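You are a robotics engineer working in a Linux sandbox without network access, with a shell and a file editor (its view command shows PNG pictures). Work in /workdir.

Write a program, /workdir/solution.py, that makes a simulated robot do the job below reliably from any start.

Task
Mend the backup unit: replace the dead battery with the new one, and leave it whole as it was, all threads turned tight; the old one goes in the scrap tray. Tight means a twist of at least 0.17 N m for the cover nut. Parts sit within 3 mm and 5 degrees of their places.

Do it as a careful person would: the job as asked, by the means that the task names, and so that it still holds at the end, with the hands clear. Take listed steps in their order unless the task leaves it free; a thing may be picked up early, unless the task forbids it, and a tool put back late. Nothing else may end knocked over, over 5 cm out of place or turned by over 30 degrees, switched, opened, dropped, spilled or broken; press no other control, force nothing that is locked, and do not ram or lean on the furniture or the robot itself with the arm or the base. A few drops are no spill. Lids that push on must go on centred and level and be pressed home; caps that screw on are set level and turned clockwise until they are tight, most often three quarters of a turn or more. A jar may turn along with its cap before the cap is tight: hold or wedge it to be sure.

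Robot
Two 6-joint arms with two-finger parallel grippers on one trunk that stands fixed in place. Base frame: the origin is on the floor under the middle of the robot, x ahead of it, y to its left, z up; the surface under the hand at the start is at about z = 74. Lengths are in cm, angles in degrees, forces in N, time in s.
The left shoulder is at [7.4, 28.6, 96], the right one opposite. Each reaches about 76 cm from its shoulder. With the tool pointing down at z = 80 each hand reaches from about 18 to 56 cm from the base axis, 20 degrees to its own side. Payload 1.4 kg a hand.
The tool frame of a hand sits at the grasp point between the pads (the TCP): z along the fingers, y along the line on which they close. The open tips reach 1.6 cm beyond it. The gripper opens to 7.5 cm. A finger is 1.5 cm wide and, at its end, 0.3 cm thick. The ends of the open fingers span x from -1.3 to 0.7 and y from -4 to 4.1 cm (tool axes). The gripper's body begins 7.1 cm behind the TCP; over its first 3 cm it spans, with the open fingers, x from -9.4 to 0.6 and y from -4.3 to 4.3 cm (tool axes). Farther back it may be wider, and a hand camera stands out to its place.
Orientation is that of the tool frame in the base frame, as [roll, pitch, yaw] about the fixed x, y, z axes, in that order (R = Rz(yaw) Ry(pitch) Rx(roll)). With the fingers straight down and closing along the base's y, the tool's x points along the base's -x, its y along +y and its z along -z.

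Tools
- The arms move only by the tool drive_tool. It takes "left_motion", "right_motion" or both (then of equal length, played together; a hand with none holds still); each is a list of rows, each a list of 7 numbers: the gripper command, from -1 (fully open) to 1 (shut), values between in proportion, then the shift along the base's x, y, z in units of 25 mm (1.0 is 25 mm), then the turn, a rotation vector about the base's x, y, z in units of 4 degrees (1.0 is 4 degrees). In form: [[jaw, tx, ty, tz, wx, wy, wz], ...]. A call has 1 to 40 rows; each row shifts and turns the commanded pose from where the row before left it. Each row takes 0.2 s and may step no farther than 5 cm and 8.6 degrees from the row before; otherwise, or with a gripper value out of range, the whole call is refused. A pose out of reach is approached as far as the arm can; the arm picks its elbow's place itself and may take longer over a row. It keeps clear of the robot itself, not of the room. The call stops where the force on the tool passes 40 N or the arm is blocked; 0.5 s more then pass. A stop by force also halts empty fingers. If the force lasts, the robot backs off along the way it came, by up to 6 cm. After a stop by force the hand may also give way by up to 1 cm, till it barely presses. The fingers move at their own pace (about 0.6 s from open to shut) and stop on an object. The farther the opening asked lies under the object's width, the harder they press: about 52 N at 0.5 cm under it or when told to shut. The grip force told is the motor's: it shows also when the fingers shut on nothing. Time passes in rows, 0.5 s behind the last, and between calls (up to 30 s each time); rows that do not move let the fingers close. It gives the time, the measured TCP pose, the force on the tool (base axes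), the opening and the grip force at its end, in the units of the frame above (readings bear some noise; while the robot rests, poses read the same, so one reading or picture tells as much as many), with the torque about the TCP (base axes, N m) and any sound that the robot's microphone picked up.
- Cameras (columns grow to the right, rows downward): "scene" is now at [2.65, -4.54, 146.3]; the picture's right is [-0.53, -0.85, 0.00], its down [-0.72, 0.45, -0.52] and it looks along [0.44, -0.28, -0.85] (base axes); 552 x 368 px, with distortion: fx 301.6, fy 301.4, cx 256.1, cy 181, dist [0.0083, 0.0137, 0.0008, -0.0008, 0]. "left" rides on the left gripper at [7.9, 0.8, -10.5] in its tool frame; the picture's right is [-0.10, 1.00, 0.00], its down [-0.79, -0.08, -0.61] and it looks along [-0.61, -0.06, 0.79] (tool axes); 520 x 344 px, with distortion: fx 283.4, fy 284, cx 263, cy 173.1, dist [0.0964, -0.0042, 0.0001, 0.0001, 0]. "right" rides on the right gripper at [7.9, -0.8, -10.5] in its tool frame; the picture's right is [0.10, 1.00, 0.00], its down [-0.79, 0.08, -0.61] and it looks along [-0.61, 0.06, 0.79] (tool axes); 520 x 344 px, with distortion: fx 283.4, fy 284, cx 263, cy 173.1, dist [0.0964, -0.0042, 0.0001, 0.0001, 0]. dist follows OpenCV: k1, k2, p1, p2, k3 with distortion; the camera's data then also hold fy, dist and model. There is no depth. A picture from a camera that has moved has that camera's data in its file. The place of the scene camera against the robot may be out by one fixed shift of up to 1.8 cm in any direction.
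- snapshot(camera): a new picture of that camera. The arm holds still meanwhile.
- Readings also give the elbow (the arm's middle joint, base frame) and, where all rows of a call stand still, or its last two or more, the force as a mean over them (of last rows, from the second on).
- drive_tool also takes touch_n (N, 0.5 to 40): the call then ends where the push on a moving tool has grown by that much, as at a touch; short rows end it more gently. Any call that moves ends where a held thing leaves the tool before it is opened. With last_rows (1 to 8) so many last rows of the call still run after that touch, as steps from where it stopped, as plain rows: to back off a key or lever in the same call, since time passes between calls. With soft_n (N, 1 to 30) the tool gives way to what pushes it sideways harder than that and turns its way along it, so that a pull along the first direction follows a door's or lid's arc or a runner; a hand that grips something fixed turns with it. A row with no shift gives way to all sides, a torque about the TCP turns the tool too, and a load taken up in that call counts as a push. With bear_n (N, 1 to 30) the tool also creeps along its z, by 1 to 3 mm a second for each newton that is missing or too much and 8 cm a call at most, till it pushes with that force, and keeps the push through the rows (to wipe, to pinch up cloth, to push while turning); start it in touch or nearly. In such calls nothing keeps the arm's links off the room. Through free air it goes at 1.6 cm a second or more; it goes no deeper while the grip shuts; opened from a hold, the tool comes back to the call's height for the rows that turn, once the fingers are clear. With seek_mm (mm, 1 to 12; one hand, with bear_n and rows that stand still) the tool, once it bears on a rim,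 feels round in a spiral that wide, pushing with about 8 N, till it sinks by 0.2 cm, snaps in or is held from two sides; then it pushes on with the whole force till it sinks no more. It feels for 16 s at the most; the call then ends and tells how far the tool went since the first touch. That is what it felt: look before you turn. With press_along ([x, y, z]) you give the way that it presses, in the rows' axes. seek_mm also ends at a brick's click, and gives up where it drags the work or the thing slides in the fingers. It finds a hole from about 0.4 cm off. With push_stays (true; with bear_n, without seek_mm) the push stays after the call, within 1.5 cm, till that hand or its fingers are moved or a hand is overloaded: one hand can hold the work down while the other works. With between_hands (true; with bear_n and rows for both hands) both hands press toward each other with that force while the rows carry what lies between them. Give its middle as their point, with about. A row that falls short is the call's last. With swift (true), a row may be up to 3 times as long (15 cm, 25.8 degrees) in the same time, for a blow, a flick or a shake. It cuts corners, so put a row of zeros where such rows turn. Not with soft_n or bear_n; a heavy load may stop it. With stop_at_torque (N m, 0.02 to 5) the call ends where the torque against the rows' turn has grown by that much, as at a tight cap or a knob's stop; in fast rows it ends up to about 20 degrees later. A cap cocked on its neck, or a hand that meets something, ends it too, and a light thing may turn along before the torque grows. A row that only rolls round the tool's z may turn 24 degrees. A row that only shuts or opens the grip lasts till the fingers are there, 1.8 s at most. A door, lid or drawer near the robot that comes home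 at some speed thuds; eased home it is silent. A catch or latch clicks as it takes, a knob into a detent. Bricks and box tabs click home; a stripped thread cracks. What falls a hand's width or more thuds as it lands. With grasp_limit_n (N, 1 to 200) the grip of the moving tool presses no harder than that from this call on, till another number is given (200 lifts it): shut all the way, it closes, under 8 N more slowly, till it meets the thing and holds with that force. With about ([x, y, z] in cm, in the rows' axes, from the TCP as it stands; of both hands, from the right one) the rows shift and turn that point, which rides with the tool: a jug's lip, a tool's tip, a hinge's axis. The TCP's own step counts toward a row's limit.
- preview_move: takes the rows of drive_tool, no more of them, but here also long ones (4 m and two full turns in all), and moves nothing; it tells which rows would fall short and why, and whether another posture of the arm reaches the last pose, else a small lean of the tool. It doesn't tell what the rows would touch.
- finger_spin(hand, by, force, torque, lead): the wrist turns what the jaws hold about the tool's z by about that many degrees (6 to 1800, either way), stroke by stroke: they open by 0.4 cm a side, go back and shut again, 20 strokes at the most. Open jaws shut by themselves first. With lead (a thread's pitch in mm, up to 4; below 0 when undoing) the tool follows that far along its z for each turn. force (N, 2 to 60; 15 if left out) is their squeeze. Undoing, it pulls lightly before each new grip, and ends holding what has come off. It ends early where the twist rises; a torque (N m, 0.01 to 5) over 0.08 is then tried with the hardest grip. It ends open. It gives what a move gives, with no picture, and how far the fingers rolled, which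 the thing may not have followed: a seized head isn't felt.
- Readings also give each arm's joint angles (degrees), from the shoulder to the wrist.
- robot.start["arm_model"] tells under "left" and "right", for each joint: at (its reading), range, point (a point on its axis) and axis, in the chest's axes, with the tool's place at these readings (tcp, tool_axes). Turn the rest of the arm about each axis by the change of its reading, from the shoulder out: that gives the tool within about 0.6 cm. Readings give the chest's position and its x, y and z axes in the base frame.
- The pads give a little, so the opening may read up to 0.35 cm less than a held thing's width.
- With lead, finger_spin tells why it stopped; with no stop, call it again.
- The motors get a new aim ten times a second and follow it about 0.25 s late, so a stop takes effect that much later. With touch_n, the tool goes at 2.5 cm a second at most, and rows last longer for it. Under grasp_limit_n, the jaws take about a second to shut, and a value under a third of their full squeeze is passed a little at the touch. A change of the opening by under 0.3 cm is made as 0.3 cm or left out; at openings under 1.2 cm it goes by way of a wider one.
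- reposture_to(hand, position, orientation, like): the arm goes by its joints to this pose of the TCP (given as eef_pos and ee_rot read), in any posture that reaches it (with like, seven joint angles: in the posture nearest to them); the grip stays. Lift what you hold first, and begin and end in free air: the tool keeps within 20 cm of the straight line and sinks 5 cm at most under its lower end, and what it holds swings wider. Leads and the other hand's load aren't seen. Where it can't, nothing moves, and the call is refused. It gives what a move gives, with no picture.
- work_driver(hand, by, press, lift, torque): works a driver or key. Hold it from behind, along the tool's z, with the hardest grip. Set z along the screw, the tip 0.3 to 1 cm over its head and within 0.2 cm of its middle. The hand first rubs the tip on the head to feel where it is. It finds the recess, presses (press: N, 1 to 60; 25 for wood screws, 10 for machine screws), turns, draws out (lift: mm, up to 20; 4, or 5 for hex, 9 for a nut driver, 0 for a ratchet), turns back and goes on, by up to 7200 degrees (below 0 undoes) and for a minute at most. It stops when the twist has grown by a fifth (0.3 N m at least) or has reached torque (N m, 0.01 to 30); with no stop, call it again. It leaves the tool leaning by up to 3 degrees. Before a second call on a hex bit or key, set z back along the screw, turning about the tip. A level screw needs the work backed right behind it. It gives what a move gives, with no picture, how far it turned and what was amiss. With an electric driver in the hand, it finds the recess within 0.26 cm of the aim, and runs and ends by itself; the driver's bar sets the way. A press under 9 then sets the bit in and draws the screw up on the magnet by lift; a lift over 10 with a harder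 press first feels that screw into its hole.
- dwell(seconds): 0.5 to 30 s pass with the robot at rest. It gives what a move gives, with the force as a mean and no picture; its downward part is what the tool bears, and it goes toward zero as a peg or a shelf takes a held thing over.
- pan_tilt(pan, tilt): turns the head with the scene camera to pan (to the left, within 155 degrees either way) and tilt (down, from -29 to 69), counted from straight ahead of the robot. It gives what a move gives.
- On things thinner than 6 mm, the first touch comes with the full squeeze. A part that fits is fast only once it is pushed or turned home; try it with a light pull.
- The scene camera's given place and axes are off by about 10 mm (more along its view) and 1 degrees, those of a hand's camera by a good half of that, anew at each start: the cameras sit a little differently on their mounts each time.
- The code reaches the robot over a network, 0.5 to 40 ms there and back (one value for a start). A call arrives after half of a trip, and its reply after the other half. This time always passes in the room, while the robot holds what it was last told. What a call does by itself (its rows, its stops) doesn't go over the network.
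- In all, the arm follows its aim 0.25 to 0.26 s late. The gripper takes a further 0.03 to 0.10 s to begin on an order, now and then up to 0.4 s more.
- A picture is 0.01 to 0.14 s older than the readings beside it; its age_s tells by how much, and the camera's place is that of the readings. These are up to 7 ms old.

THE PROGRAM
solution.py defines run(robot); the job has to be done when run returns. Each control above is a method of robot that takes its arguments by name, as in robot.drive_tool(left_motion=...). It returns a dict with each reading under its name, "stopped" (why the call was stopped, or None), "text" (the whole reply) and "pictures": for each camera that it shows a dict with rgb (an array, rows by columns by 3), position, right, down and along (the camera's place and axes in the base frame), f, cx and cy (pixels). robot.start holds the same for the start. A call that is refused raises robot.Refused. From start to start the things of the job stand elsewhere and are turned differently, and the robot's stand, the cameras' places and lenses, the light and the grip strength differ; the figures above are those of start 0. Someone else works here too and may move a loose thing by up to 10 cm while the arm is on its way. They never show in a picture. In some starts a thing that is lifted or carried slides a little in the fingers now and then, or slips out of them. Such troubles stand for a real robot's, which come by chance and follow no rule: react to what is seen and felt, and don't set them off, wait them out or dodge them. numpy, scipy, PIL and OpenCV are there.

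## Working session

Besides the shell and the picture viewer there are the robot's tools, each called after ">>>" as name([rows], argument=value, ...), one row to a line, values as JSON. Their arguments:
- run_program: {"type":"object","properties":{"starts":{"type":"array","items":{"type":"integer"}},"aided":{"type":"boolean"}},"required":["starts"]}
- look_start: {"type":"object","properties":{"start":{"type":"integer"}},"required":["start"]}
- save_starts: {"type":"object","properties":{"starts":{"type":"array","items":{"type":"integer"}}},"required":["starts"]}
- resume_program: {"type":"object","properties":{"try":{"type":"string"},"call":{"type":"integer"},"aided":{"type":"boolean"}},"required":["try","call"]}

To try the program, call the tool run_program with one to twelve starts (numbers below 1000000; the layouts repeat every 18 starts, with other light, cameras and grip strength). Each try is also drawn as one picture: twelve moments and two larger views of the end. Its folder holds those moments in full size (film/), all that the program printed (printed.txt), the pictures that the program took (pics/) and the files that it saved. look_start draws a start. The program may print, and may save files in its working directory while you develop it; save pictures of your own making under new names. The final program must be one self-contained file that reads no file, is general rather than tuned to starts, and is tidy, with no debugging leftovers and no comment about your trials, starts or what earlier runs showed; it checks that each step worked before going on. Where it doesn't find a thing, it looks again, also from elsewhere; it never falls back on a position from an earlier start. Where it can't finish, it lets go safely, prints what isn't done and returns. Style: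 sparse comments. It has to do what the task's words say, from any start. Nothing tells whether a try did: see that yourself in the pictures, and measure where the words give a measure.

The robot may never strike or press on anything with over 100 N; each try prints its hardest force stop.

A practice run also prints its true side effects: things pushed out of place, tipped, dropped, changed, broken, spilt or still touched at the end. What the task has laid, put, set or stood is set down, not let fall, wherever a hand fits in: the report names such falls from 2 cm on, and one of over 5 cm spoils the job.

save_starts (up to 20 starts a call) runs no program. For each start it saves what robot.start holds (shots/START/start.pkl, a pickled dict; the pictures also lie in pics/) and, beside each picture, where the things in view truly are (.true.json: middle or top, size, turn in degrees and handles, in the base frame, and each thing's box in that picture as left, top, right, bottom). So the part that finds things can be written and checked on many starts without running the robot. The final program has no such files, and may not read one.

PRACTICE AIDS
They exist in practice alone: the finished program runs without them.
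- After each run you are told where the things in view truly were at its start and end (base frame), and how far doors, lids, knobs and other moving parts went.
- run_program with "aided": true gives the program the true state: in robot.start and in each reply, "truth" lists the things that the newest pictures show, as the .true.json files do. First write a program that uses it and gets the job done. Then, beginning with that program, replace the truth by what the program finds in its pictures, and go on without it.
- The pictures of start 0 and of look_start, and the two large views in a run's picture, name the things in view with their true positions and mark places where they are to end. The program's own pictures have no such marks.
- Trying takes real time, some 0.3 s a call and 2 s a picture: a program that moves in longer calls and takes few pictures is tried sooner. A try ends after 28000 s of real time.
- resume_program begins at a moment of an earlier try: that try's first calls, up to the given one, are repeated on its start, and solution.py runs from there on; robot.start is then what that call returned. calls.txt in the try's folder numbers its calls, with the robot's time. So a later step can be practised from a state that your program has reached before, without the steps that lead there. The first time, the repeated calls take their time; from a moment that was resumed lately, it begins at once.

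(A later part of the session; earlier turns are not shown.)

>>> resume_program(try="036_start68", call=46, aided=true)

```text
start 68: the program ran to its end; ended at 189 s after 77 calls; force stops 0; side effects: none; picture: runs/050_start68/film.png
truly, at the start (base frame, cm): backup unit case middle [55.3, 17.8, 78.9], turned -112.0 degrees; new battery middle [73.0, -1.5, 76.8], turned -92.0 degrees; backup unit cover middle [55.3, 17.8, 81.5], turned -112.0 degrees; cover nut middle [55.1, 25.6, 83.6], turned -112.0 degrees; cover nut middle [49.7, 12.3, 83.6], turned -112.0 degrees; scrap tray top [63.1, -17.1, 74.4], turned -88.0 degrees
truly, at the end (base frame, cm): backup unit case middle [55.3, 17.8, 78.9], turned -112.0 degrees; new battery middle [55.2, 0.5, 76.8], turned 165.0 degrees; backup unit cover middle [55.3, 17.8, 81.5], turned -112.0 degrees; cover nut middle [55.1, 25.6, 83.6], turned -112.0 degrees; cover nut middle [49.7, 12.3, 83.6], turned -112.0 degrees; scrap tray middle [63.1, -17.1, 75.7], turned -88.0 degrees
The battery is replaced and the unit is closed.
```

```bash
cd /workdir && python tmp/sm.py 049_ 050_ | grep -v "route new" | head -70
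```

```text
## 049_start71
 s 46 89 restored /workdir/runs/047_start71/ck_01.pkl
 s1 46 89 push right [66.08 -7.42 78.27] [62.89 -9.08 78.27] [ 28. 68. 70. -11. 107. -77.] expect [69.14 -9.18] 160.79
 s1 51 98 STOPPED stopped in row 7 (right hand): the arm was blocked (hand on something outside); the commanded pose is now the measured one
 s1 51 98 pushed 9.50 [ 0.31 -0.15 1.02 -0.05 -2.28 -1.16] [0.9 0.8 0.1]
 s1 52 101 STOPPED stopped in row 9 (right hand): the arm was blocked (hand on something outside); the commanded pose is now the measured one
 s1 52 101 pushed [3.25 0.82] [0.56 0.83] 1.31 [ 3.12 1.54 0.82 1.2 -2.36 0.6 ] [ 0.9 1.5 -0.9]
 s1 54 104 STOPPED stopped in row 9 (right hand): the arm was blocked (hand on something outside); the commanded pose is now the measured one
 s1 54 104 pushed [3.49 1.02] [0.53 0.85] 1.03 [ 3.13 1.55 0.98 1.28 -2.65 0.64] [ 1.7 0.3 -0.6]
 s1 56 107 STOPPED stopped in row 9 (right hand): the arm was blocked (hand on something outside); the commanded pose is now the measured one
 s1 56 107 pushed [3.44 0.98] [0.53 0.85] 1.07 [ 2.93 1.34 0.91 0.66 -2.02 0.44] [1.3 0.6 0.1]
 s1 58 110 STOPPED stopped in row 8 (right hand): the arm was blocked (hand on something outside); the commanded pose is now the measured one
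 s1 58 110 pushed [3.59 1.31] [0.55 0.83] 0.71 [ 2.79 1.11 0.8 0.16 -1.71 -0.2 ] [ 0.4 -0.3 -0.3]
 s1 60 113 STOPPED stopped in row 8 (right hand): the arm was blocked (hand on something outside); the commanded pose is now the measured one
 s1 60 113 pushed [3.64 1.51] [0.59 0.8 ] 0.49 [ 2.89 1.15 0.95 0.24 -1.93 -0.25] [ 2. 1.2 -1.2]
 s1 62 116 STOPPED stopped in row 8 (right hand): the arm was blocked (hand on something outside); the commanded pose is now the measured one
 s1 62 116 pushed [3.45 1.47] [0.59 0.81] 0.54 [ 3.07 1.21 0.89 0.5 -2.16 -0.5 ] [ 0.5 -0.4 -0.1]
 s1 64 119 STOPPED stopped in row 8 (right hand): the arm was blocked (hand on something outside); the commanded pose is now the measured one
 s1 64 119 pushed [3.38 1.4 ] [0.6 0.8] 0.63 [ 3.13 1.12 0.98 0.26 -2.34 -0.58] [ 1. 1.4 -0.7]
 s1 66 122 STOPPED stopped in row 8 (right hand): the arm was blocked (hand on something outside); the commanded pose is now the measured one
 s1 66 122 pushed [3.22 1.44] [0.62 0.79] 0.60 [ 3.08 1.02 0.89 0.13 -1.8 -0.45] [0.5 0.8 0. ]
 s1 72 130 pushed to [72.3 -8.28] 147.39
 s1 72 130 push right [66.25 -7.35 78.27] [63.06 -9. 78.27] [ 28. 68. 69. -10. 107. -77.] expect [69.31 -9.11] 160.72
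 s1 78 139 STOPPED stopped in row 6 (right hand): the arm was blocked (hand on something outside); the commanded pose is now the measured one
 s1 78 139 pushed 9.50 [ 0.68 0.13 0.64 0.24 -2.56 -0.13] [ 1.6 0.9 -0.8]
 s1 79 142 STOPPED stopped in row 10 (right hand): the arm was blocked (hand on something outside); the commanded pose is now the measured one
 s1 79 142 pushed [3.13 0.36] [0.54 0.84] 1.83 [ 3. 1.49 0.68 1.28 -2.11 1.14] [ 0. -0.6 1.1]
 s1 81 145 STOPPED stopped in row 8 (right hand): the arm was blocked (hand on something outside); the commanded pose is now the measured one
 s1 81 145 pushed [3.34 0.9 ] [0.54 0.84] 1.18 [ 2.88 1.34 0.76 1.09 -2.05 0.91] [0.7 0.6 1. ]
 s1 83 148 STOPPED stopped in row 9 (right hand): the arm was blocked (hand on something outside); the commanded pose is now the measured one
 s1 83 148 pushed [3.42 1.09] [0.55 0.83] 0.97 [ 2.93 1.26 0.94 1.22 -2.39 0.44] [ 0.6 0.5 -0.2]
 s1 85 151 STOPPED stopped in row 9 (right hand): the arm was blocked (hand on something outside); the commanded pose is now the measured one
 s1 85 151 pushed [3.34 1.1 ] [0.58 0.82] 0.99 [ 2.86 1.17 0.91 0.79 -2.27 0.47] [ 0.9 0.4 -1.1]
 s1 87 154 STOPPED stopped in row 8 (right hand): the arm was blocked (hand on something outside); the commanded pose is now the measured one
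 s1 87 154 pushed [3.39 1.3 ] [0.59 0.81] 0.76 [ 2.92 1.12 1.03 0.75 -2.28 0.12] [ 0.8 0.7 -0.3]
 s1 89 157 STOPPED stopped in row 9 (right hand): the arm was blocked (hand on something outside); the commanded pose is now the measured one
 s1 89 157 pushed [3.27 1.25] [0.61 0.79] 0.84 [ 2.83 0.93 0.94 0.28 -1.75 -0.37] [0.8 0.3 0.1]
 s1 91 160 STOPPED stopped in row 8 (right hand): the arm was blocked (hand on something outside); the commanded pose is now the measured one
 s1 91 160 pushed [3.18 1.43] [0.64 0.76] 0.64 [ 2.73 0.87 0.84 0.24 -1.49 -0.45] [0.6 0.7 0.2]
 s1 97 168 pushed to [72.04 -8.27] 147.84
 s1 97 168 push right [65.99 -7.39 78.27] [62.81 -9.07 78.27] [ 28. 67. 70. -11. 107. -78.] expect [69.06 -9.12] 161.18
 s1 102 177 STOPPED stopped in row 6 (right hand): the arm was blocked (hand on something outside); the commanded pose is now the measured one
 s1 102 177 pushed 9.50 [ 0.46 0.37 0.65 0.56 -2.92 0.08] [ 1.1 0.6 -0.6]
 s1 103 180 STOPPED stopped in row 10 (right hand): the arm was blocked (hand on something outside); the commanded pose is now the measured one
 s1 103 180 pushed [3.45 0.27] [0.48 0.88] 1.83 [ 2.79 1.98 0.53 1.32 -1.62 1.67] [1.2 1.3 0.1]
 s1 105 183 STOPPED stopped in row 10 (right hand): the arm was blocked (hand on something outside); the commanded pose is now the measured one
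 s1 105 183 pushed [3.73 0.13] [0.44 0.9 ] 1.95 [ 1.91 1.51 0.39 1.23 -1.46 1.67] [-0.3 0.4 -0.2]
 s1 107 186 STOPPED stopped in row 10 (right hand): the arm was blocked (hand on something outside); the commanded pose is now the measured one
 s1 107 186 pushed [3.88 0.2 ] [0.45 0.89] 1.86 [ 1.06 1.05 0.5 1.56 -1.91 1.61] [ 0.7 0.7 -0.1]
 s1 109 190 STOPPED stopped in row 9 (right hand): the arm was blocked (hand on something outside); the commanded pose is now the measured one
 s1 109 190 pushed [3.82 0.17] [0.41 0.91] 1.49 [ 0.58 0.75 0.44 1.13 -1.47 1.5 ] [ 0.2 -0.8 0.1]
 s1 111 192 STOPPED stopped in row 8 (right hand): the arm was blocked (hand on something outside); the commanded pose is now the measured one
 s1 111 192 pushed [3.85 0.2 ] [0.31 0.95] 0.95 [ 0.66 0.79 0.55 1.17 -1.77 1.57] [ 0.4 0. -0.8]
 s1 113 195 STOPPED stopped in row 8 (right hand): the arm was blocked (hand on something outside); the commanded pose is now the measured one
 s1 113 195 pushed [3.81 0.15] [0.35 0.94] 1.02 [ 0.62 0.72 0.5 0.79 -1.27 1.43] [0.2 0. 0.5]
 s1 115 198 STOPPED stopped in row 8 (right hand): the arm was blocked (hand on something outside); the commanded pose is now the measured one
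 s1 115 198 pushed [3.83 0.19] [0.37 0.93] 0.95 [ 0.66 0.71 0.59 0.92 -1.55 1.3 ] [-0.1 -0.3 0. ]
 s1 117 201 STOPPED stopped in row 8 (right hand): the arm was blocked (hand on something outside); the commanded pose is now the measured one
 s1 117 201 pushed [3.79 0.16] [0.4 0.92] 0.97 [ 0.56 0.65 0.47 0.56 -1.24 1.32] [ 0.3 0.6 -0.4]
 s1 123 208 pushed to [69.59 -8.92] 160.66
## 050_start68
 s 46 85 restored /workdir/runs/048_start68/ck_01.pkl
 s1 46 85 push right [70.09 -5.05 78.27] [66.55 -4.38 78.27] [ 29. 75. 53. -2. 106. -78.] expect [71.14 -0.85] -110.46
 s1 51 93 pushed 8.18 [-0.22 -0.07 -0.35 -0.21 0.6 -0.04] [-8.6 -4.6 10.1]
 s1 52 95 pushed [ 3.67 -1.01] [-0.2 -0.98] 0.87 [ 2.59 -0.84 -0.36 -0.06 0.37 0.12] [7.4 3.2 3.7]
 s1 54 98 pushed [ 3.48 -0.89] [-0.25 -0.97] 1.00 [ 1.74 -0.89 -0.37 0.22 0.14 0.18] [7.8 2.7 2.8]
 s1 56 100 pushed [ 3.47 -1. ] [-0.33 -0.94] 0.92 [ 1.13 -0.9 -0.33 0.14 0.46 0.24] [7.1 1.4 3.2]
 s1 58 101 pushed [ 3.49 -1.07] [-0.46 -0.89] 0.92 [ 0.64 -0.89 -0.37 0.25 0.32 0.07] [7.5 2.3 3.7]
 s1 60 103 pushed [ 3.49 -1.12] [-0.65 -0.76] 1.05 [ 0.28 -0.79 -0.38 0.01 0.28 -0.44] [5.9 0.2 3.9]
 s1 62 105 pushed [ 3.51 -1.16] [-0.82 -0.57] 0.84 [ 0.24 -0.79 -0.35 -0.08 0.55 -0.48] [ 2. -1.3 3.5]
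```

```bash
cd /workdir; wc -l src/*; cat build.py; cat src/i_job.py
```

```text
  220 src/a_geometry.py
  386 src/c_vision.py
  142 src/d_parts.py
   98 src/e_ground.py
  218 src/f_arm.py
  228 src/g_plan.py
  331 src/h_bench.py
  439 src/i_job.py
 2062 total
import glob,sys
final='final' in sys.argv
files=sorted(glob.glob('/workdir/src/[a-y]_*.py'))+[a for a in sys.argv[1:] if a.endswith('.py')]
text=''.join(open(f).read() for f in files)
if final: text=''.join(l for l in text.splitlines(True) if not l.rstrip().endswith('#DEV'))
text=text.rstrip()+'\n'
compile(text,'solution.py','exec')
open('/workdir/dev/sol.py','w').write(text)
if 'lib' not in sys.argv: open('/workdir/solution.py','w').write(text)
print(len(text.splitlines()),'lines')
# ---------------------------------------------------------------- handling the parts

TIGHT = 0.4  # N m as read, well over what the job asks plus the joints' friction
SEARCH = [(0, 0)] * 3 + [r * rz(137.5 * k)[:2, 0] for k, r in enumerate(0.1 * np.sqrt(np.arange(1, 14)))]
SLIPS = [((0.25, 0.06, 0.25, 0.7, 2.5, 1), 1.15), ((0.9, 0.08, 0.9, 1, 3, 1.5), 1), ((0.5, 0.08, 0.5, 1, 10, 1.5), 1)]


class Job(Bench):
    def holder(self, thing):
        return next((arm for arm in self.arms if arm.load is thing), None)

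    def gauge(self, arm, view):
        """Measures how the load lies in the hand: as before, shifted, or tilted between the pads."""
        self.check_load(arm)
        thing, supposed, others, found = arm.load, arm.T @ inv(arm.hold.T), self.placed(), []
        for spread, favour in SLIPS:
            match = view.track(thing.shape, supposed, spread, others, arm.T)
            change = untwist(inv(arm.T) @ match.T @ arm.hold.T) / [0.9, 1, 0.9, 9, 10, 9]
            likeness = max(view.likeness(thing.shape, match.T, others), 0.05)
            found.append((favour * match.fit * match.count * likeness * np.exp(-0.03 * change @ change), match))
            keep_track(view, self, 'gauge', thing, supposed, spread, self.placed(), arm.T, match)  #DEV
        match = max(found, key=lambda f: f[0])[1]
        log('gauge', thing.name, 'fit', match.fit, match.count, 'in tool', untwist(inv(arm.T) @ match.T @ arm.hold.T), 'width', arm.width, np.array([f[0] for f in found]))  #DEV
        if match.fit > 0.35:
            arm.hold.T = inv(match.T) @ arm.T

    def reach(self, thing, arm, grip):
        """Brings the open fingers round the thing; gives its measured pose."""
        planned_for = thing.T
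        arm.grip(grip.opening)
        self.swing(arm, raised(planned_for @ grip.T, HOVER))
        seen = self.see(thing, arm.look())
        if norm(gap(planned_for, seen)[:2]) > 2:
            raise Trouble(f'the {thing.name} has moved')
        if thing.shape is NUT and not thing.inside:
            seen = pose(arm.T[:3, :3] @ grip.T[:3, :3].T, seen[:3, 3])
        T = seen @ grip.T
        if min(arm.room(T), arm.room(raised(T, HOVER))) < 1:
            thing.shun(grip)
            raise Trouble(f'the {thing.name} is out of reach')
        if norm(gap(arm.T, T)[:2]) > 0.25:
            arm.line(raised(T, HOVER - 0.7))
        arm.settle(T, 0.15)
        log('reach', thing.name, gap(arm.T, T))  #DEV
        if norm(gap(arm.T, T)[:3]) > 0.6:
            arm.line(raised(T, HOVER))
            thing.shun(grip)
            raise Trouble(f'the fingers are held off the {thing.name}')
        return seen

    def close(self, thing, arm, grip, force=200):
        arm.grip(0, grasp_limit_n=force)
        if abs(arm.width - grip.width) > 0.4:
            log('bad width', arm.width)  #DEV
            arm.grip(grip.opening)
            arm.line(raised(arm.T, HOVER))
            if thing.inside:
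                self.check_seat(thing, arm)
            thing.shun(grip)
            raise Trouble(f'the {thing.name} was missed')

    def take(self, thing, arm, grip):
        seen = self.reach(thing, arm, grip)
        self.close(thing, arm, grip)
        self.lift(thing, arm, grip, seen)

    def lift(self, thing, arm, grip, seen):
        height = thing.lift if thing.inside or thing.astray else HOVER
        arm.load, arm.hold, arm.weight = thing, copy.copy(grip), thing.weight
        thing.inside = thing.astray = False
        above = raised(seen @ grip.T, height)
        arm.line(above, step=0.8, free=False)
        log('lift', thing.name, gap(arm.T, above), arm.reading('contact_force'))  #DEV
        self.gauge(arm, arm.look())

    def let_go(self, arm, height):
        thing, grip = arm.load, arm.hold
        thing.T, thing.claims = arm.T @ inv(grip.T), []
        arm.load, arm.weight = None, 0.0
        arm.relax()
        arm.grip(grip.opening)
        arm.line(raised(arm.T, height), step=1)

    def put(self, arm, target, on=None):
        """Sets the load down at the target, on the table or on a thing."""
        thing = arm.load
        self.swing(arm, raised(target @ arm.hold.T, HOVER))
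        view = arm.look()
        self.gauge(arm, view)
        if on:
            self.confirm(on, view)
        T = target @ arm.hold.T
        if min(arm.room(T), arm.room(raised(T, HOVER))) < 0.5:
            raise Trouble(f'the place for the {thing.name} is out of reach')
        arm.line(raised(T, 0.7), step=1)
        for depth in np.arange(0.2, 3, 0.6):
            arm.line(raised(T, -depth), step=0.3, push=2 + thing.weight / 2)
            log('put', thing.name, depth, gap(T, arm.T), arm.reading('contact_force'))  #DEV
            if arm.T[2, 3] > T[2, 3] - depth:
                break
        self.check_load(arm)
        if arm.T[2, 3] > T[2, 3] + 1.5:
            arm.line(raised(T, HOVER + 1))
            self.bare[cells(apply(target, thing.points))] = False
            raise Elsewhere(on) if on else Trouble(f'something lies under the {thing.name}')
        self.let_go(arm, HOVER)
        self.note(thing, thing.T)
        try:
            self.see(thing, arm.look())
        except Elsewhere:
            self.inspect(thing)

    def insert(self, arm, turn=0.0):
        """Brings the load into its guides in the unit; gives the pose of its seat."""
        thing, spin = arm.load, pose(rz(turn))
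        self.swing(arm, raised(self.case.T @ thing.seat @ spin @ arm.hold.T, thing.lift))
        seat = self.case.T @ thing.seat @ spin
        point = inv(arm.hold.T)[:3, 3]

        def over(height, shift=(0, 0)):
            return pose(p=[*shift, height]) @ seat @ arm.hold.T

        def offset():
            return gap(seat, arm.T @ inv(arm.hold.T))

        def measure():
            view = arm.look()
            self.gauge(arm, view)
            return seat if thing is self.cover else self.see(self.case, view) @ thing.seat @ spin

        def entered():
            return offset()[2] < thing.entry - 0.35 and norm(offset()[:2]) < 0.6

        drift, seat = np.zeros(2), measure()
        for k, shift in enumerate(SEARCH):
            if min(arm.room(over(0)), arm.room(over(thing.entry + 1))) < 0.5:
                raise Trouble(f'the seat of the {thing.name} is out of reach')
            arm.line(over(thing.entry + 0.9, shift), step=1)
            if k % 3 == 0:
                seat = measure()
            for _ in range(4):
                arm.nudge(over(thing.entry + 0.5, shift), point)
                log('nudged', offset())  #DEV
                if norm(offset()[:2] - shift) < 0.05:
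                    break
            log('above', thing.name, k, shift, offset())  #DEV
            arm.line(over(thing.entry - 0.5, shift - drift), step=0.3, push=1)
            log('landed', offset(), arm.reading('contact_force'))  #DEV
            if not entered():
                drift = np.clip(drift + 0.7 * (offset()[:2] - shift), -0.3, 0.3)
                ring = [r * rz(60 * i)[:2, 0] for i, r in enumerate([*np.linspace(0.05, 0.25, 12), 0.15, 0])]
                arm.follow(arm.ik(np.array([over(thing.entry - 0.4, shift + s) for s in ring])), push=1)
                log('rubbed', offset(), arm.reading('contact_force'))  #DEV
            self.check_load(arm)
            if entered():
                return pose(p=[*offset()[:2], 0]) @ seat
            if offset()[2] > thing.entry + 0.9:
                break
            if offset()[2] < thing.entry - 0.2:
                arm.line(over(thing.entry + 0.5, offset()[:2]), step=1, free=False)
        arm.line(over(thing.lift, offset()[:2]), step=1, free=False)
        raise Trouble(f'the {thing.name} does not go in')

    def fit(self, arm):
        thing = arm.load
        T = self.insert(arm) @ arm.hold.T
        arm.line(raised(T, 0.2), step=0.4, push=1)
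        for push in (3, 6, 11) if thing is self.bridge else (3, 6):
            arm.line(T, push=push + thing.weight / 2)
            log('press', thing.name, push, gap(T, arm.T), arm.reading('contact_force'))  #DEV
        self.check_load(arm)
        if arm.T[2, 3] > T[2, 3] + 0.35:
            arm.line(raised(T, thing.lift), step=1, free=False)
            raise Trouble(f'the {thing.name} does not go home')
        self.let_go(arm, HOVER)
        thing.inside = True
        self.note(self.case, self.case.T)
        self.check_seat(thing, arm)

    def check_seat(self, thing, arm):
        """Raises unless the part, just let go, is seen to sit in its place."""
        for T in [None, *self.viewpoints(arm, thing.T[:3, 3], 10, 2)]:
            if T is not None:
                self.try_swing(arm, T)
            view, seat = arm.look(), self.case.T @ thing.seat
            with contextlib.suppress(Elsewhere):
                seat = self.see(self.case, view) @ thing.seat
            match = view.track(thing.shape, seat, (0.3, 0.3, 0.3, 2, 2, 2), self.placed(thing))
            log('seat', thing.name, match.fit, untwist(inv(seat) @ match.T))  #DEV
            keep_track(view, self, 'seat', thing, seat, (0.3, 0.3, 0.3, 2, 2, 2), self.placed(thing), seat, match)  #DEV
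            if match.fit > 0.4 and sits(untwist(inv(seat) @ match.T)):
                return
        thing.inside, thing.astray = False, True
        raise Elsewhere(thing)

    def plan(self, thing, goal, without=()):
        """A route to the goal: the unit, the tray or, with None, a spot on the table."""
        arm = self.holder(thing)
        claims = [claim for other in self.things if other is not thing for claim in other.claims]
        for kept_free in (claims, []):
            terrain = self.terrain(thing, *without, claims=kept_free)
            if goal is self.case:
                goals, costs = (self.case.T @ thing.seat)[None], np.zeros(1)
            elif goal is self.tray:
                goals, costs = tray_spots(self.tray.T)
            else:
                goals, costs = terrain.spots(thing)
                costs = costs + norm(goals[:, :2, 3] - self.case.T[:2, 3]) / 30
            seated = goal is self.case and Terrain(self.bare, self.clutter, [(CASE, self.case.T)] + [
                (t.shape, t.T) for t in self.lying(thing, self.case) if not t.inside or thing is not self.new])
            route = plan_route(self.arms, terrain, thing, goals, costs, seated, goal is not None, arm and (arm, arm.hold))
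            log('route', thing.name, show_route(route))  #DEV
            if route or not claims:
                break
        return route

    def carry(self, thing, leg, goal):
        arm, fitting = leg.arm, leg.final and goal is self.case
        blind = fitting and thing is self.cover  # the cover in the hand hides the unit
        if not arm.load:
            if blind:
                self.swing(arm, raised(leg.target @ leg.grip.T, HOVER))
                self.see(self.case, arm.look())
            self.take(thing, arm, leg.grip)
        if not fitting:
            return self.put(arm, leg.target, goal if leg.final else None)
        try:
            self.fit(arm)
        except Trouble as trouble:
            if not arm.load:
                raise
            log('TROUBLE in fit', trouble)  #DEV
            self.recover(trouble)
            thing.shun(leg.grip)
            self.move(thing)
            raise Trouble(f'the {thing.name} is not fitted') from trouble

    def arrived(self, thing, goal):
        if self.holder(thing) or thing.inside or thing.astray:
            return False
        return not goal or (goal is self.tray and tray_margin(inv(goal.T) @ thing.T) > -0.8)

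    def move(self, thing, goal=None):
        for _ in range(8):
            if self.arrived(thing, goal):
                return
            route = self.plan(thing, goal)
            if route:
                self.carry(thing, route[0], goal)
                if route[0].final and goal is self.case:
                    return
            elif thing is self.new and not self.holder(thing) and not thing.inside:
                self.draw_nearer()
            else:
                break
        raise Trouble(f'there is no way to move the {thing.name}')

    def drag(self, arm, seen, start, end):
        """Drags the new battery by a pad pressed on its top, in stretches too short for the pad to slip off."""
        battery, pad = self.new, [0, DRAG_OPENING / 2 * np.sign(start[2, 1]), 1.6]
        push = 8 + 6 * (unit(gap(start, end)[:3]) @ seen[:3, 0]) ** 2  # across, a harder push might tip it over
        arm.settle(raised(start, 0.7), 0.3)
        arm.line(start, step=0.3, push=push)
        log('pushed', push, gap(start, arm.T), arm.reading('contact_force'))  #DEV
        for _ in range(8):
            rest = gap(arm.T, end)[:3] * [1, 1, 0]
            at, way = apply(inv(seen) @ arm.T, pad)[:2], (unit(rest) @ seen[:3, :3])[:2]
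            stretch = min(norm(rest), *(([4.85, 2.15] - at * np.sign(way)) / np.abs(way).clip(0.01) - 0.3))
            if stretch < 0.45:
                break
            arm.line(pose(p=(stretch - norm(rest)) * unit(rest)) @ end, step=0.3, push=push)
            log('pushed', at, way, stretch, gap(end, arm.T), arm.reading('contact_force'))  #DEV
            battery.T = battery.T @ dragged(at, 0.7 * stretch * np.r_[way, 0])
            try:
                seen = self.see(battery, arm.look())
            except Elsewhere:
                break
        arm.relax()
        if arm.T[2, 3] < start[2, 3] - 0.9:  # a fingertip that leans on the mat catches in it
            tip = pose(p=apply(arm.T, np.multiply(pad, [1, -1, 1])))
            arm.line(tip @ pose(rot(20 * unit(np.cross(UP, arm.T[:3, 2])))) @ inv(tip) @ arm.T, step=1, free=False)
        arm.line(raised(arm.T, HOVER + 1), step=1)

    def draw_nearer(self):
        battery, planned_for = self.new, self.new.T
        arm, start, end, after = plan_drag(self.arms, self.terrain(battery), battery)
        log('push', arm.name, start[:3, 3], end[:3, 3], arm.ik(start).round(), 'expect', after[:2, 3], yaw_of(after))  #DEV
        arm.grip(DRAG_OPENING)
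        self.swing(arm, raised(start, HOVER))
        seen = self.see(battery, arm.look())
        if norm(untwist(inv(planned_for) @ battery.T) / [1, 1, 1, 5, 5, 5]) < 1.2:
            self.drag(arm, seen, *seen @ inv(planned_for) @ [start, end])
        arm.grip(7.5)
        self.persist(self.inspect, battery)
        log('pushed to', battery.T[:2, 3], yaw_of(battery.T))  #DEV

    def prepare(self):
        """Brings the new battery within one carry of the unit, and keeps room for the big moves."""
        removed = (*self.nuts, self.cover, self.bar, self.bridge)
        for _ in range(14):
            route = self.plan(self.new, self.case)
            if self.holder(self.new) and len(route) < 2:
                self.move(self.new)
            elif len(route) > 1:
                self.carry(self.new, route[0], self.case)
            elif route := route or self.plan(self.new, self.case, removed):
                break
            else:
                self.draw_nearer()
        else:
            raise Trouble('the new battery is out of reach')
        self.new.claims = [leg.claim(self.new) for leg in route]
        for thing, goal, without in ((self.dead, self.tray, removed), (self.cover, None, self.nuts)):
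            thing.claims = [leg.claim(thing) for leg in self.plan(thing, goal, without)]

    def unscrew(self, nut):
        if nut.inside:
            stroke = plan_stroke(itertools.product(self.arms, nut.grips), self.terrain(nut), nut, nut.T)
            arm, grip, span = stroke.arm, stroke.grip, stroke.high - stroke.low
            log('stroke', arm.name, grip.lean, stroke.low, stroke.high, stroke.best)  #DEV
            stroke.axis = self.reach(nut, arm, grip.turned(stroke.low))
            for turned in range(span, 12 * 360, span):
                self.close(nut, arm, grip, 40)
                start, end = arm.T[2, 3], stroke.at(stroke.high)
                stroke.turn(stroke.high, 12, push=-2.5)
                log('undo', turned, gap(end, arm.T), arm.reading('contact_force'), arm.reading('torque'), arm.width)  #DEV
                if (arm.T[2, 3] > start + 0.3 or turned > 5.5 * 360) and all(arm.pulls(end, height) for height in (1, 2)):
                    break
                stroke.let_go()
                stroke.axis = raised(stroke.axis, PITCH * span / 360 * (turned < 6.5 * 360))
                stroke.turn(stroke.low, 20)
                log('back', gap(stroke.at(stroke.low), arm.T))  #DEV
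            else:
                arm.line(raised(arm.T, HOVER))
                raise Trouble(f'the {nut.name} does not come off')
            self.lift(nut, arm, grip, stroke.axis @ pose(rz(stroke.high)))
        self.move(nut)

    def start_nut(self, nut):
        """Brings the nut onto its stud, or the fingers round it if it is there; gives the stroke to turn it."""
        terrain, arm, yaws = self.terrain(nut), self.holder(nut), np.arange(0, 360, 15)
        ways = [(arm, arm.hold)] if arm else list(itertools.product(self.arms, nut.grips))
        if not arm and not nut.inside:
            places = nut.T @ pose(rz(yaws))
            efforts = {(a, g): terrain.effort(a, places @ g.T, g.opening, HOVER) for a, g in ways}
            ways = [way for way in ways if efforts[way].min() < np.inf]
        stroke = plan_stroke(ways, terrain, nut, self.case.T @ nut.seat)
        arm, grip = stroke.arm, stroke.grip
        log('stroke', arm.name, grip.lean, stroke.low, stroke.high, stroke.best)  #DEV
        if nut.inside:
            stroke.axis = self.reach(nut, arm, grip.turned(stroke.best))
            return stroke
        if not arm.load:
            nut.T = places[efforts[arm, grip].argmin()]
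            self.take(nut, arm, grip)
        stroke.axis, stroke.grip = raised(self.insert(arm, stroke.best) @ pose(rz(-stroke.best)), 0.5), arm.hold
        arm.load, arm.weight, nut.inside = None, 0.0, True
        self.note(self.case, self.case.T)
        return stroke

    def wrench(self, nut, stroke):
        """Gives a nut that has run down small further turns; tells whether it bears the full twist."""
        arm, start = stroke.arm, np.clip(stroke.best + 20, stroke.low + 40, stroke.high)
        stroke.turn(start, 20)
        self.close(nut, arm, stroke.grip, 38)
        for yaw in start - np.arange(3, 46, 3):
            stroke.turn(yaw, 2, push=2.5)
            log('wrench', start - yaw, start - stroke.yaw(), arm.reading('torque'), arm.width)  #DEV
            tight = arm.reading('torque')[2] > TIGHT
            if tight:
                break
        stroke.let_go()
        return tight

    def screw(self, nut):
        if nut.astray:
            self.move(nut)
        stroke = self.start_nut(nut)
        arm, turned, stops, tight = stroke.arm, 0, 0, False
        while not tight and turned < 9 * 360 and stops < 6:
            self.close(nut, arm, stroke.grip, 30)
            start = stroke.yaw()
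            stopped = not stroke.turn(stroke.low, 12, push=2.5, stop_at_torque=0.3) or arm.reading('torque')[2] > 0.3
            log('do', turned, stopped, False, gap(stroke.at(stroke.yaw()), arm.T), arm.reading('contact_force'), arm.reading('torque'), arm.width)  #DEV
            gain = max(start - stroke.yaw(), 20)
            turned, stops = turned + gain, stops + stopped
            stroke.let_go()
            stroke.axis = raised(stroke.axis, -PITCH * gain / 360 * (turned < 6.5 * 360))
            tight = stopped and self.wrench(nut, stroke)
            if not tight:
                stroke.turn(stroke.high, 20)
        arm.line(raised(arm.T, HOVER), step=1)
        try:
            self.check_seat(nut, arm)
        except Elsewhere as trouble:
            self.recover(trouble)
            self.unscrew(nut)
            raise Trouble(f'the {nut.name} does not run down') from trouble
        if not tight:
            raise Trouble(f'the {nut.name} does not get tight')

    def stand_down(self):
        """Sets down whatever is held and takes the hands away."""
        for arm in self.arms:
            with contextlib.suppress(Trouble, Stuck):
                if arm.load:
                    self.move(arm.load)
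            with contextlib.suppress(Trouble, Stuck):
                if arm.load:
                    arm.line(raised(arm.T, TABLE - (arm.T @ inv(arm.hold.T))[2, 3]), step=1, free=False, touch_n=10)
                    self.let_go(arm, HOVER)
                self.withdraw(arm)

    def steps(self):
        return [('find the things', self.survey),
                ('bring the new battery within reach', self.prepare),
                *((f'take off the {nut.name}', self.unscrew, nut) for nut in self.nuts),
                *((f'take off the {part.name}', self.move, part) for part in (self.cover, self.bar, self.bridge)),
                ('put the dead battery in the scrap tray', self.move, self.dead, self.tray),
                *((f'fit the {part.name}', self.move, part, self.case)
                  for part in (self.new, self.bridge, self.bar, self.cover)),
                *((f'tighten the {nut.name}', self.screw, nut) for nut in self.nuts),
                ('clear the hands', self.withdraw, *self.arms)]


def run(robot):
    job = Job(robot)
    steps = job.steps()
    first = restore(job, globals())  #DEV
    for i, (_, *step) in enumerate(steps):
        if i < first: continue  #DEV
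        checkpoint(job, i, _)  #DEV
        try:
            job.persist(*step)
        except (Trouble, Stuck) as trouble:
            job.stand_down()
            print(f'Stopped: {trouble}. Not done: ' + '; '.join(name for name, *_ in steps[i:]) + '.')
            return
    print('The battery is replaced and the unit is closed.')
```

```bash
cd /workdir; cat src/f_arm.py
```

```text
# ---------------------------------------------------------------- the arms

FRICTION = np.array([0.23, 0.88, 0.58, 0.5, 0.45, 0.32])  # how far a motor trails its command
PLAY = np.array([0.16, 0.07, 0.03, 0.07, 0.08, 0.08])  # how far a link trails its motor
STIFFNESS = np.repeat([146, 18], 3)  # N cm per degree
ROW_UNITS = np.repeat([2.5, 4], 3)


class Link:
    """The robot and its latest readings."""

    def __init__(self, robot):
        self.robot, self.readings, self.knocks = robot, dict(robot.start), 0
        note_call(robot.start); DEV['calls'] = 0  #DEV

    def call(self, name, **arguments):
        try:
            reply = getattr(self.robot, name)(**arguments)
        except self.robot.Refused as refusal:
            raise Trouble(f'{name} was refused ({refusal})') from refusal
        self.readings.update(reply)
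        note_call(reply)  #DEV
        knocked = 'passed its limit' in (reply.get('stopped') or '')
        self.knocks = self.knocks + 1 if knocked else max(self.knocks - 0.1, 0)
        if knocked and self.knocks > 6:
            raise Stuck('an arm keeps meeting something')
        return reply


class Arm:
    """A soft arm. Joint angles and poses are calibrated ones; commands allow for friction and load."""

    def __init__(self, link, name):
        self.link, self.name, self.side = link, name, 1 if name == 'left' else -1
        self.offset, self.play, self.base = np.zeros(6), np.zeros(6), np.eye(4)
        self.mount, self.mount_fit, self.jaw = None, -1.0, -1.0
        self.load, self.hold, self.weight = None, None, 0.0
        self.lag = np.r_[np.zeros(6), FRICTION]  # the error of the commanded pose, and the joints' friction
        self.doubt = np.diag(0.07 * self.lag) ** 2
        self._read()
        self._rebase()

    def _rebase(self):
        """Rows only tell changes to the robot's command; takes it to be the measured pose now."""
        self.aim, self.aim_q, self.heading = fk(self.side, self.raw), self.raw, np.zeros(6)
        self.lag[:6] = self.doubt[:6] = self.doubt[:, :6] = 0
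        self.doubt[:6, :6] = np.diag(np.repeat([0.25, 0.4], 3)) ** 2

    def restart(self):
        self._rebase()
        self.link.call('reposture_to', hand=self.name, position=self.reading('eef_pos').tolist(),
                       orientation=self.reading('ee_rot').tolist(), like=self.reading('joint angles').tolist())
        self._read()

    def reading(self, key):
        return np.array(self.link.readings[f'{self.name}_{key}'])

    def _read(self):
        q, scale = np.delete(self.reading('joint angles'), 2), np.repeat([200, 33], 3)
        T = pose(Rotation.from_euler('xyz', self.reading('ee_rot'), degrees=True).as_matrix(), self.reading('eef_pos'))
        J = scale[:, None] * jacobian(self.side, q)
        self.raw = q + np.linalg.solve(J.T @ J + 1100 * np.eye(6), J.T @ (scale * gap(fk(self.side, q), T)))

    def fk(self, q):
        return self.base @ fk(self.side, q)

    def ik(self, T):
        return ik(self.side, inv(self.base) @ T)

    def room(self, T):
        return slack(self.ik(T) - self.offset)

    @property
    def q(self):
        return self.raw + self.offset + self.play

    @property
    def T(self):
        return self.fk(self.q)

    @property
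    def width(self):
        return float(self.reading('width'))

    def _send(self, aims, **options):
        rows = []
        for T in aims:
            for U in between(self.aim, T, *((14, 25.5) if options.get('swift') else (4.9, 8.5))):
                row = (gap(self.aim, U) / ROW_UNITS).round(2)
                rows.append([self.jaw, *row.tolist()])
                self.aim = shifted(self.aim, row * ROW_UNITS)
        for i in range(0, len(rows), 40):
            reply = self.link.call('drive_tool', **{self.name + '_motion': rows[i:i + 40]}, **options)
            self._read()
            keep('moves3', dict(call=DEV['calls'], arm=self.name, raw=self.raw, aim=self.aim, aim_q=self.aim_q, heading=self.heading, weight=self.weight, mode=DEV.get('mode'), F=self.reading('contact_force'), M=self.reading('torque'), lag=self.lag.copy(), width=self.width, stopped=reply['stopped'], rows=len(rows) - i))  #DEV
            if reply['stopped']:
                log('STOPPED', reply['stopped'])  #DEV
                self._rebase()
                return False
        return True

    def _rubbing(self, q):
        """The way and the share in which each joint's friction acts; the shoulder's grows with the reach."""
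        reach = norm((apply(fk(self.side, q), -WRIST_TO_TCP) - shoulder(self.side))[:2])
        return self.heading * [1, 0.1 + reach / 44, 1, 1, 1, 1]

    def follow(self, path, free=True, push=0.0, opening=None, **options):
        """Goes through joint angles, pushing down with that force if met. Free moves teach the lag."""
        start = at = turned_at = self.q
        aims = []
        if opening is not None:
            self.jaw, aims = float(np.clip(1 - opening / 3.75, -1, 1)), [self.aim]
        for q in path:
            go = np.abs(q - at) > 0.06
            turned_at = np.where(go & (np.sign(q - at) != self.heading), at, turned_at)
            self.heading, at = np.where(go, np.sign(q - at), self.heading), np.where(go, q, at)
            self.aim_q = np.where(go, q - self.offset + self.heading * PLAY + self._rubbing(q) * self.lag[6:], self.aim_q)
            sag = (self.weight - push) * np.degrees(jacobian(self.side, q)[2]) / STIFFNESS
            aims.append(shifted(fk(self.side, np.clip(self.aim_q + sag, *LIMITS.T)), self.lag[:6]))
        DEV['mode'] = dict(free=free, push=push, n=len(path), options=options, start=start - self.offset, at=at - self.offset, turned_at=turned_at - self.offset)  #DEV
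        arrived = self._send(aims, **options)
        self.play = np.clip(turned_at - self.raw - self.offset, -PLAY, PLAY)
        if arrived and free and not push:
            miss = gap(self.T, self.fk(at))
            if norm(miss[:3]) > 3.5 or norm(miss[3:]) > 7:
                log('SHORT', self.q - at)  #DEV
                self.restart()
                return False
            self._learn((at != start) & ((self.q - turned_at) * self.heading > np.where(turned_at == start, 0.02, 2.5)))
        return arrived

    def _learn(self, moved):
        """A Kalman step on the lag, from the joints that have come to rest behind their command."""
        self.doubt += np.diag(np.r_[np.repeat([0.013, 0.06], 3), 0.01 * FRICTION]) ** 2
        if moved.any():
            spread, rubbing = np.linalg.pinv(jacobian(self.side, self.raw), 1e-3), self._rubbing(self.raw)
            H = np.c_[spread, np.diag(rubbing)][moved]
            miss = (self.aim_q - self.raw - rubbing * self.lag[6:])[moved]
            S = H @ self.doubt @ H.T + np.diag(0.12 * (0.3 + FRICTION[moved])) ** 2 + 0.003 * H[:, :3] @ H[:, :3].T
            K = self.doubt @ H.T @ np.linalg.inv(S * max(1, miss @ np.linalg.solve(S, miss) / 12))
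            self.lag, self.doubt = self.lag + K @ miss, self.doubt - K @ H @ self.doubt
            self.aim_q = self.aim_q - spread @ K[:6] @ miss

    def line(self, T, step=2.5, **options):
        end, d = self.ik(T), gap(self.T, T)
        if slack(end - self.offset) < -4:
            raise Trouble(f'the {self.name} arm does not reach')
        shares = eased(max(norm(d[:3]), np.abs(end - self.q).max() / 3) / step)
        return self.follow(self.ik(shifted(self.T, shares[:, None] * d)), **options)

    def nudge(self, T, point=(0, 0, 0), tolerance=(0.05, 0.05, 0.1, 0.6, 0.6, 0.4), **options):
        """A fine step towards T with those joints that are worth unsticking."""
        J = jacobian(self.side, self.q, point) / np.array(tolerance)[:, None]
        miss = gap(self.T @ pose(p=point), T @ pose(p=point)) / tolerance

        def step(use):
            dq = np.linalg.lstsq(J * use, miss, rcond=None)[0]
            return dq * (np.abs(dq) > 0.07)

        def cost(dq):
            scatter = (dq != 0) * np.where(np.sign(dq) == self.heading, 0.05, 0.12) * (0.4 + FRICTION)
            return ((J @ dq - miss) ** 2).sum() + ((J * scatter) ** 2).sum()

        return self.follow([self.q + min(map(step, itertools.product((0, 1), repeat=6)), key=cost)], **options)

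    def settle(self, T, within):
        for _ in range(4):
            miss = norm(gap(self.T, T)[:3])
            if miss > 0.5:
                self.line(T, step=1)
            elif miss > within:
                self.nudge(T)

    def pulls(self, T, height):
        """Pulls lightly at what is gripped at the pose T; tells whether it comes up."""
        self.line(raised(T, height), step=0.4, push=-1.5)
        log('pull', gap(T, self.T), self.reading('contact_force'))  #DEV
        return self.T[2, 3] > T[2, 3] + 0.45 * height

    def relax(self):
        """Brings the command to where the arm is, so that it stays there when it lets go."""
        self.heading, self.aim_q = np.zeros(6), self.raw
        self.follow([self.q], free=False)

    def grip(self, opening, **options):
        self.follow([], free=False, opening=opening, **options)

    def points(self):
        """Points on the hand and on what it holds, in tool axes."""
        points = hand_with_fingers(self.width)
        return np.vstack([points, apply(inv(self.hold.T), self.load.points)]) if self.load else points

    def links(self):
        """Convex sets of points round the upper arm, the forearm and the hand."""
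        cube = np.transpose(combos(*[(-5.5, 5.5)] * 3))
        joints = shoulder(self.side), self.reading('elbow'), apply(self.T, [-4.4, 0, -24])
        return [np.vstack([a + cube, b + cube]) for a, b in zip(joints, joints[1:])] + [apply(self.T, self.points())]

    def _snapshot(self):
        return View(self.link.call('snapshot', camera=self.name)['pictures'][self.name])

    def find_mount(self):
        """Measures how the camera sits on the hand."""
        self.grip(5.5)
        view = self._snapshot()
        match = view.fit_fingers(self.width, inv(view.camera) @ fk(self.side, self.raw))
        log('mount', match.fit, untwist(inv(inv(view.camera) @ fk(self.side, self.raw)) @ match.T))  #DEV
        if match.fit > self.mount_fit:
            self.mount, self.mount_fit = match.T, match.fit

    def look(self):
        view = self._snapshot()
        view.camera = self.T @ inv(self.mount)
        view.hide_fingers(self.width, self.mount)
        keep_view(view, self.name, self.link.readings, mount=self.mount, raw=self.raw, offset=self.offset, heading=self.heading, play=self.play, base=self.base)  #DEV
        return view
```

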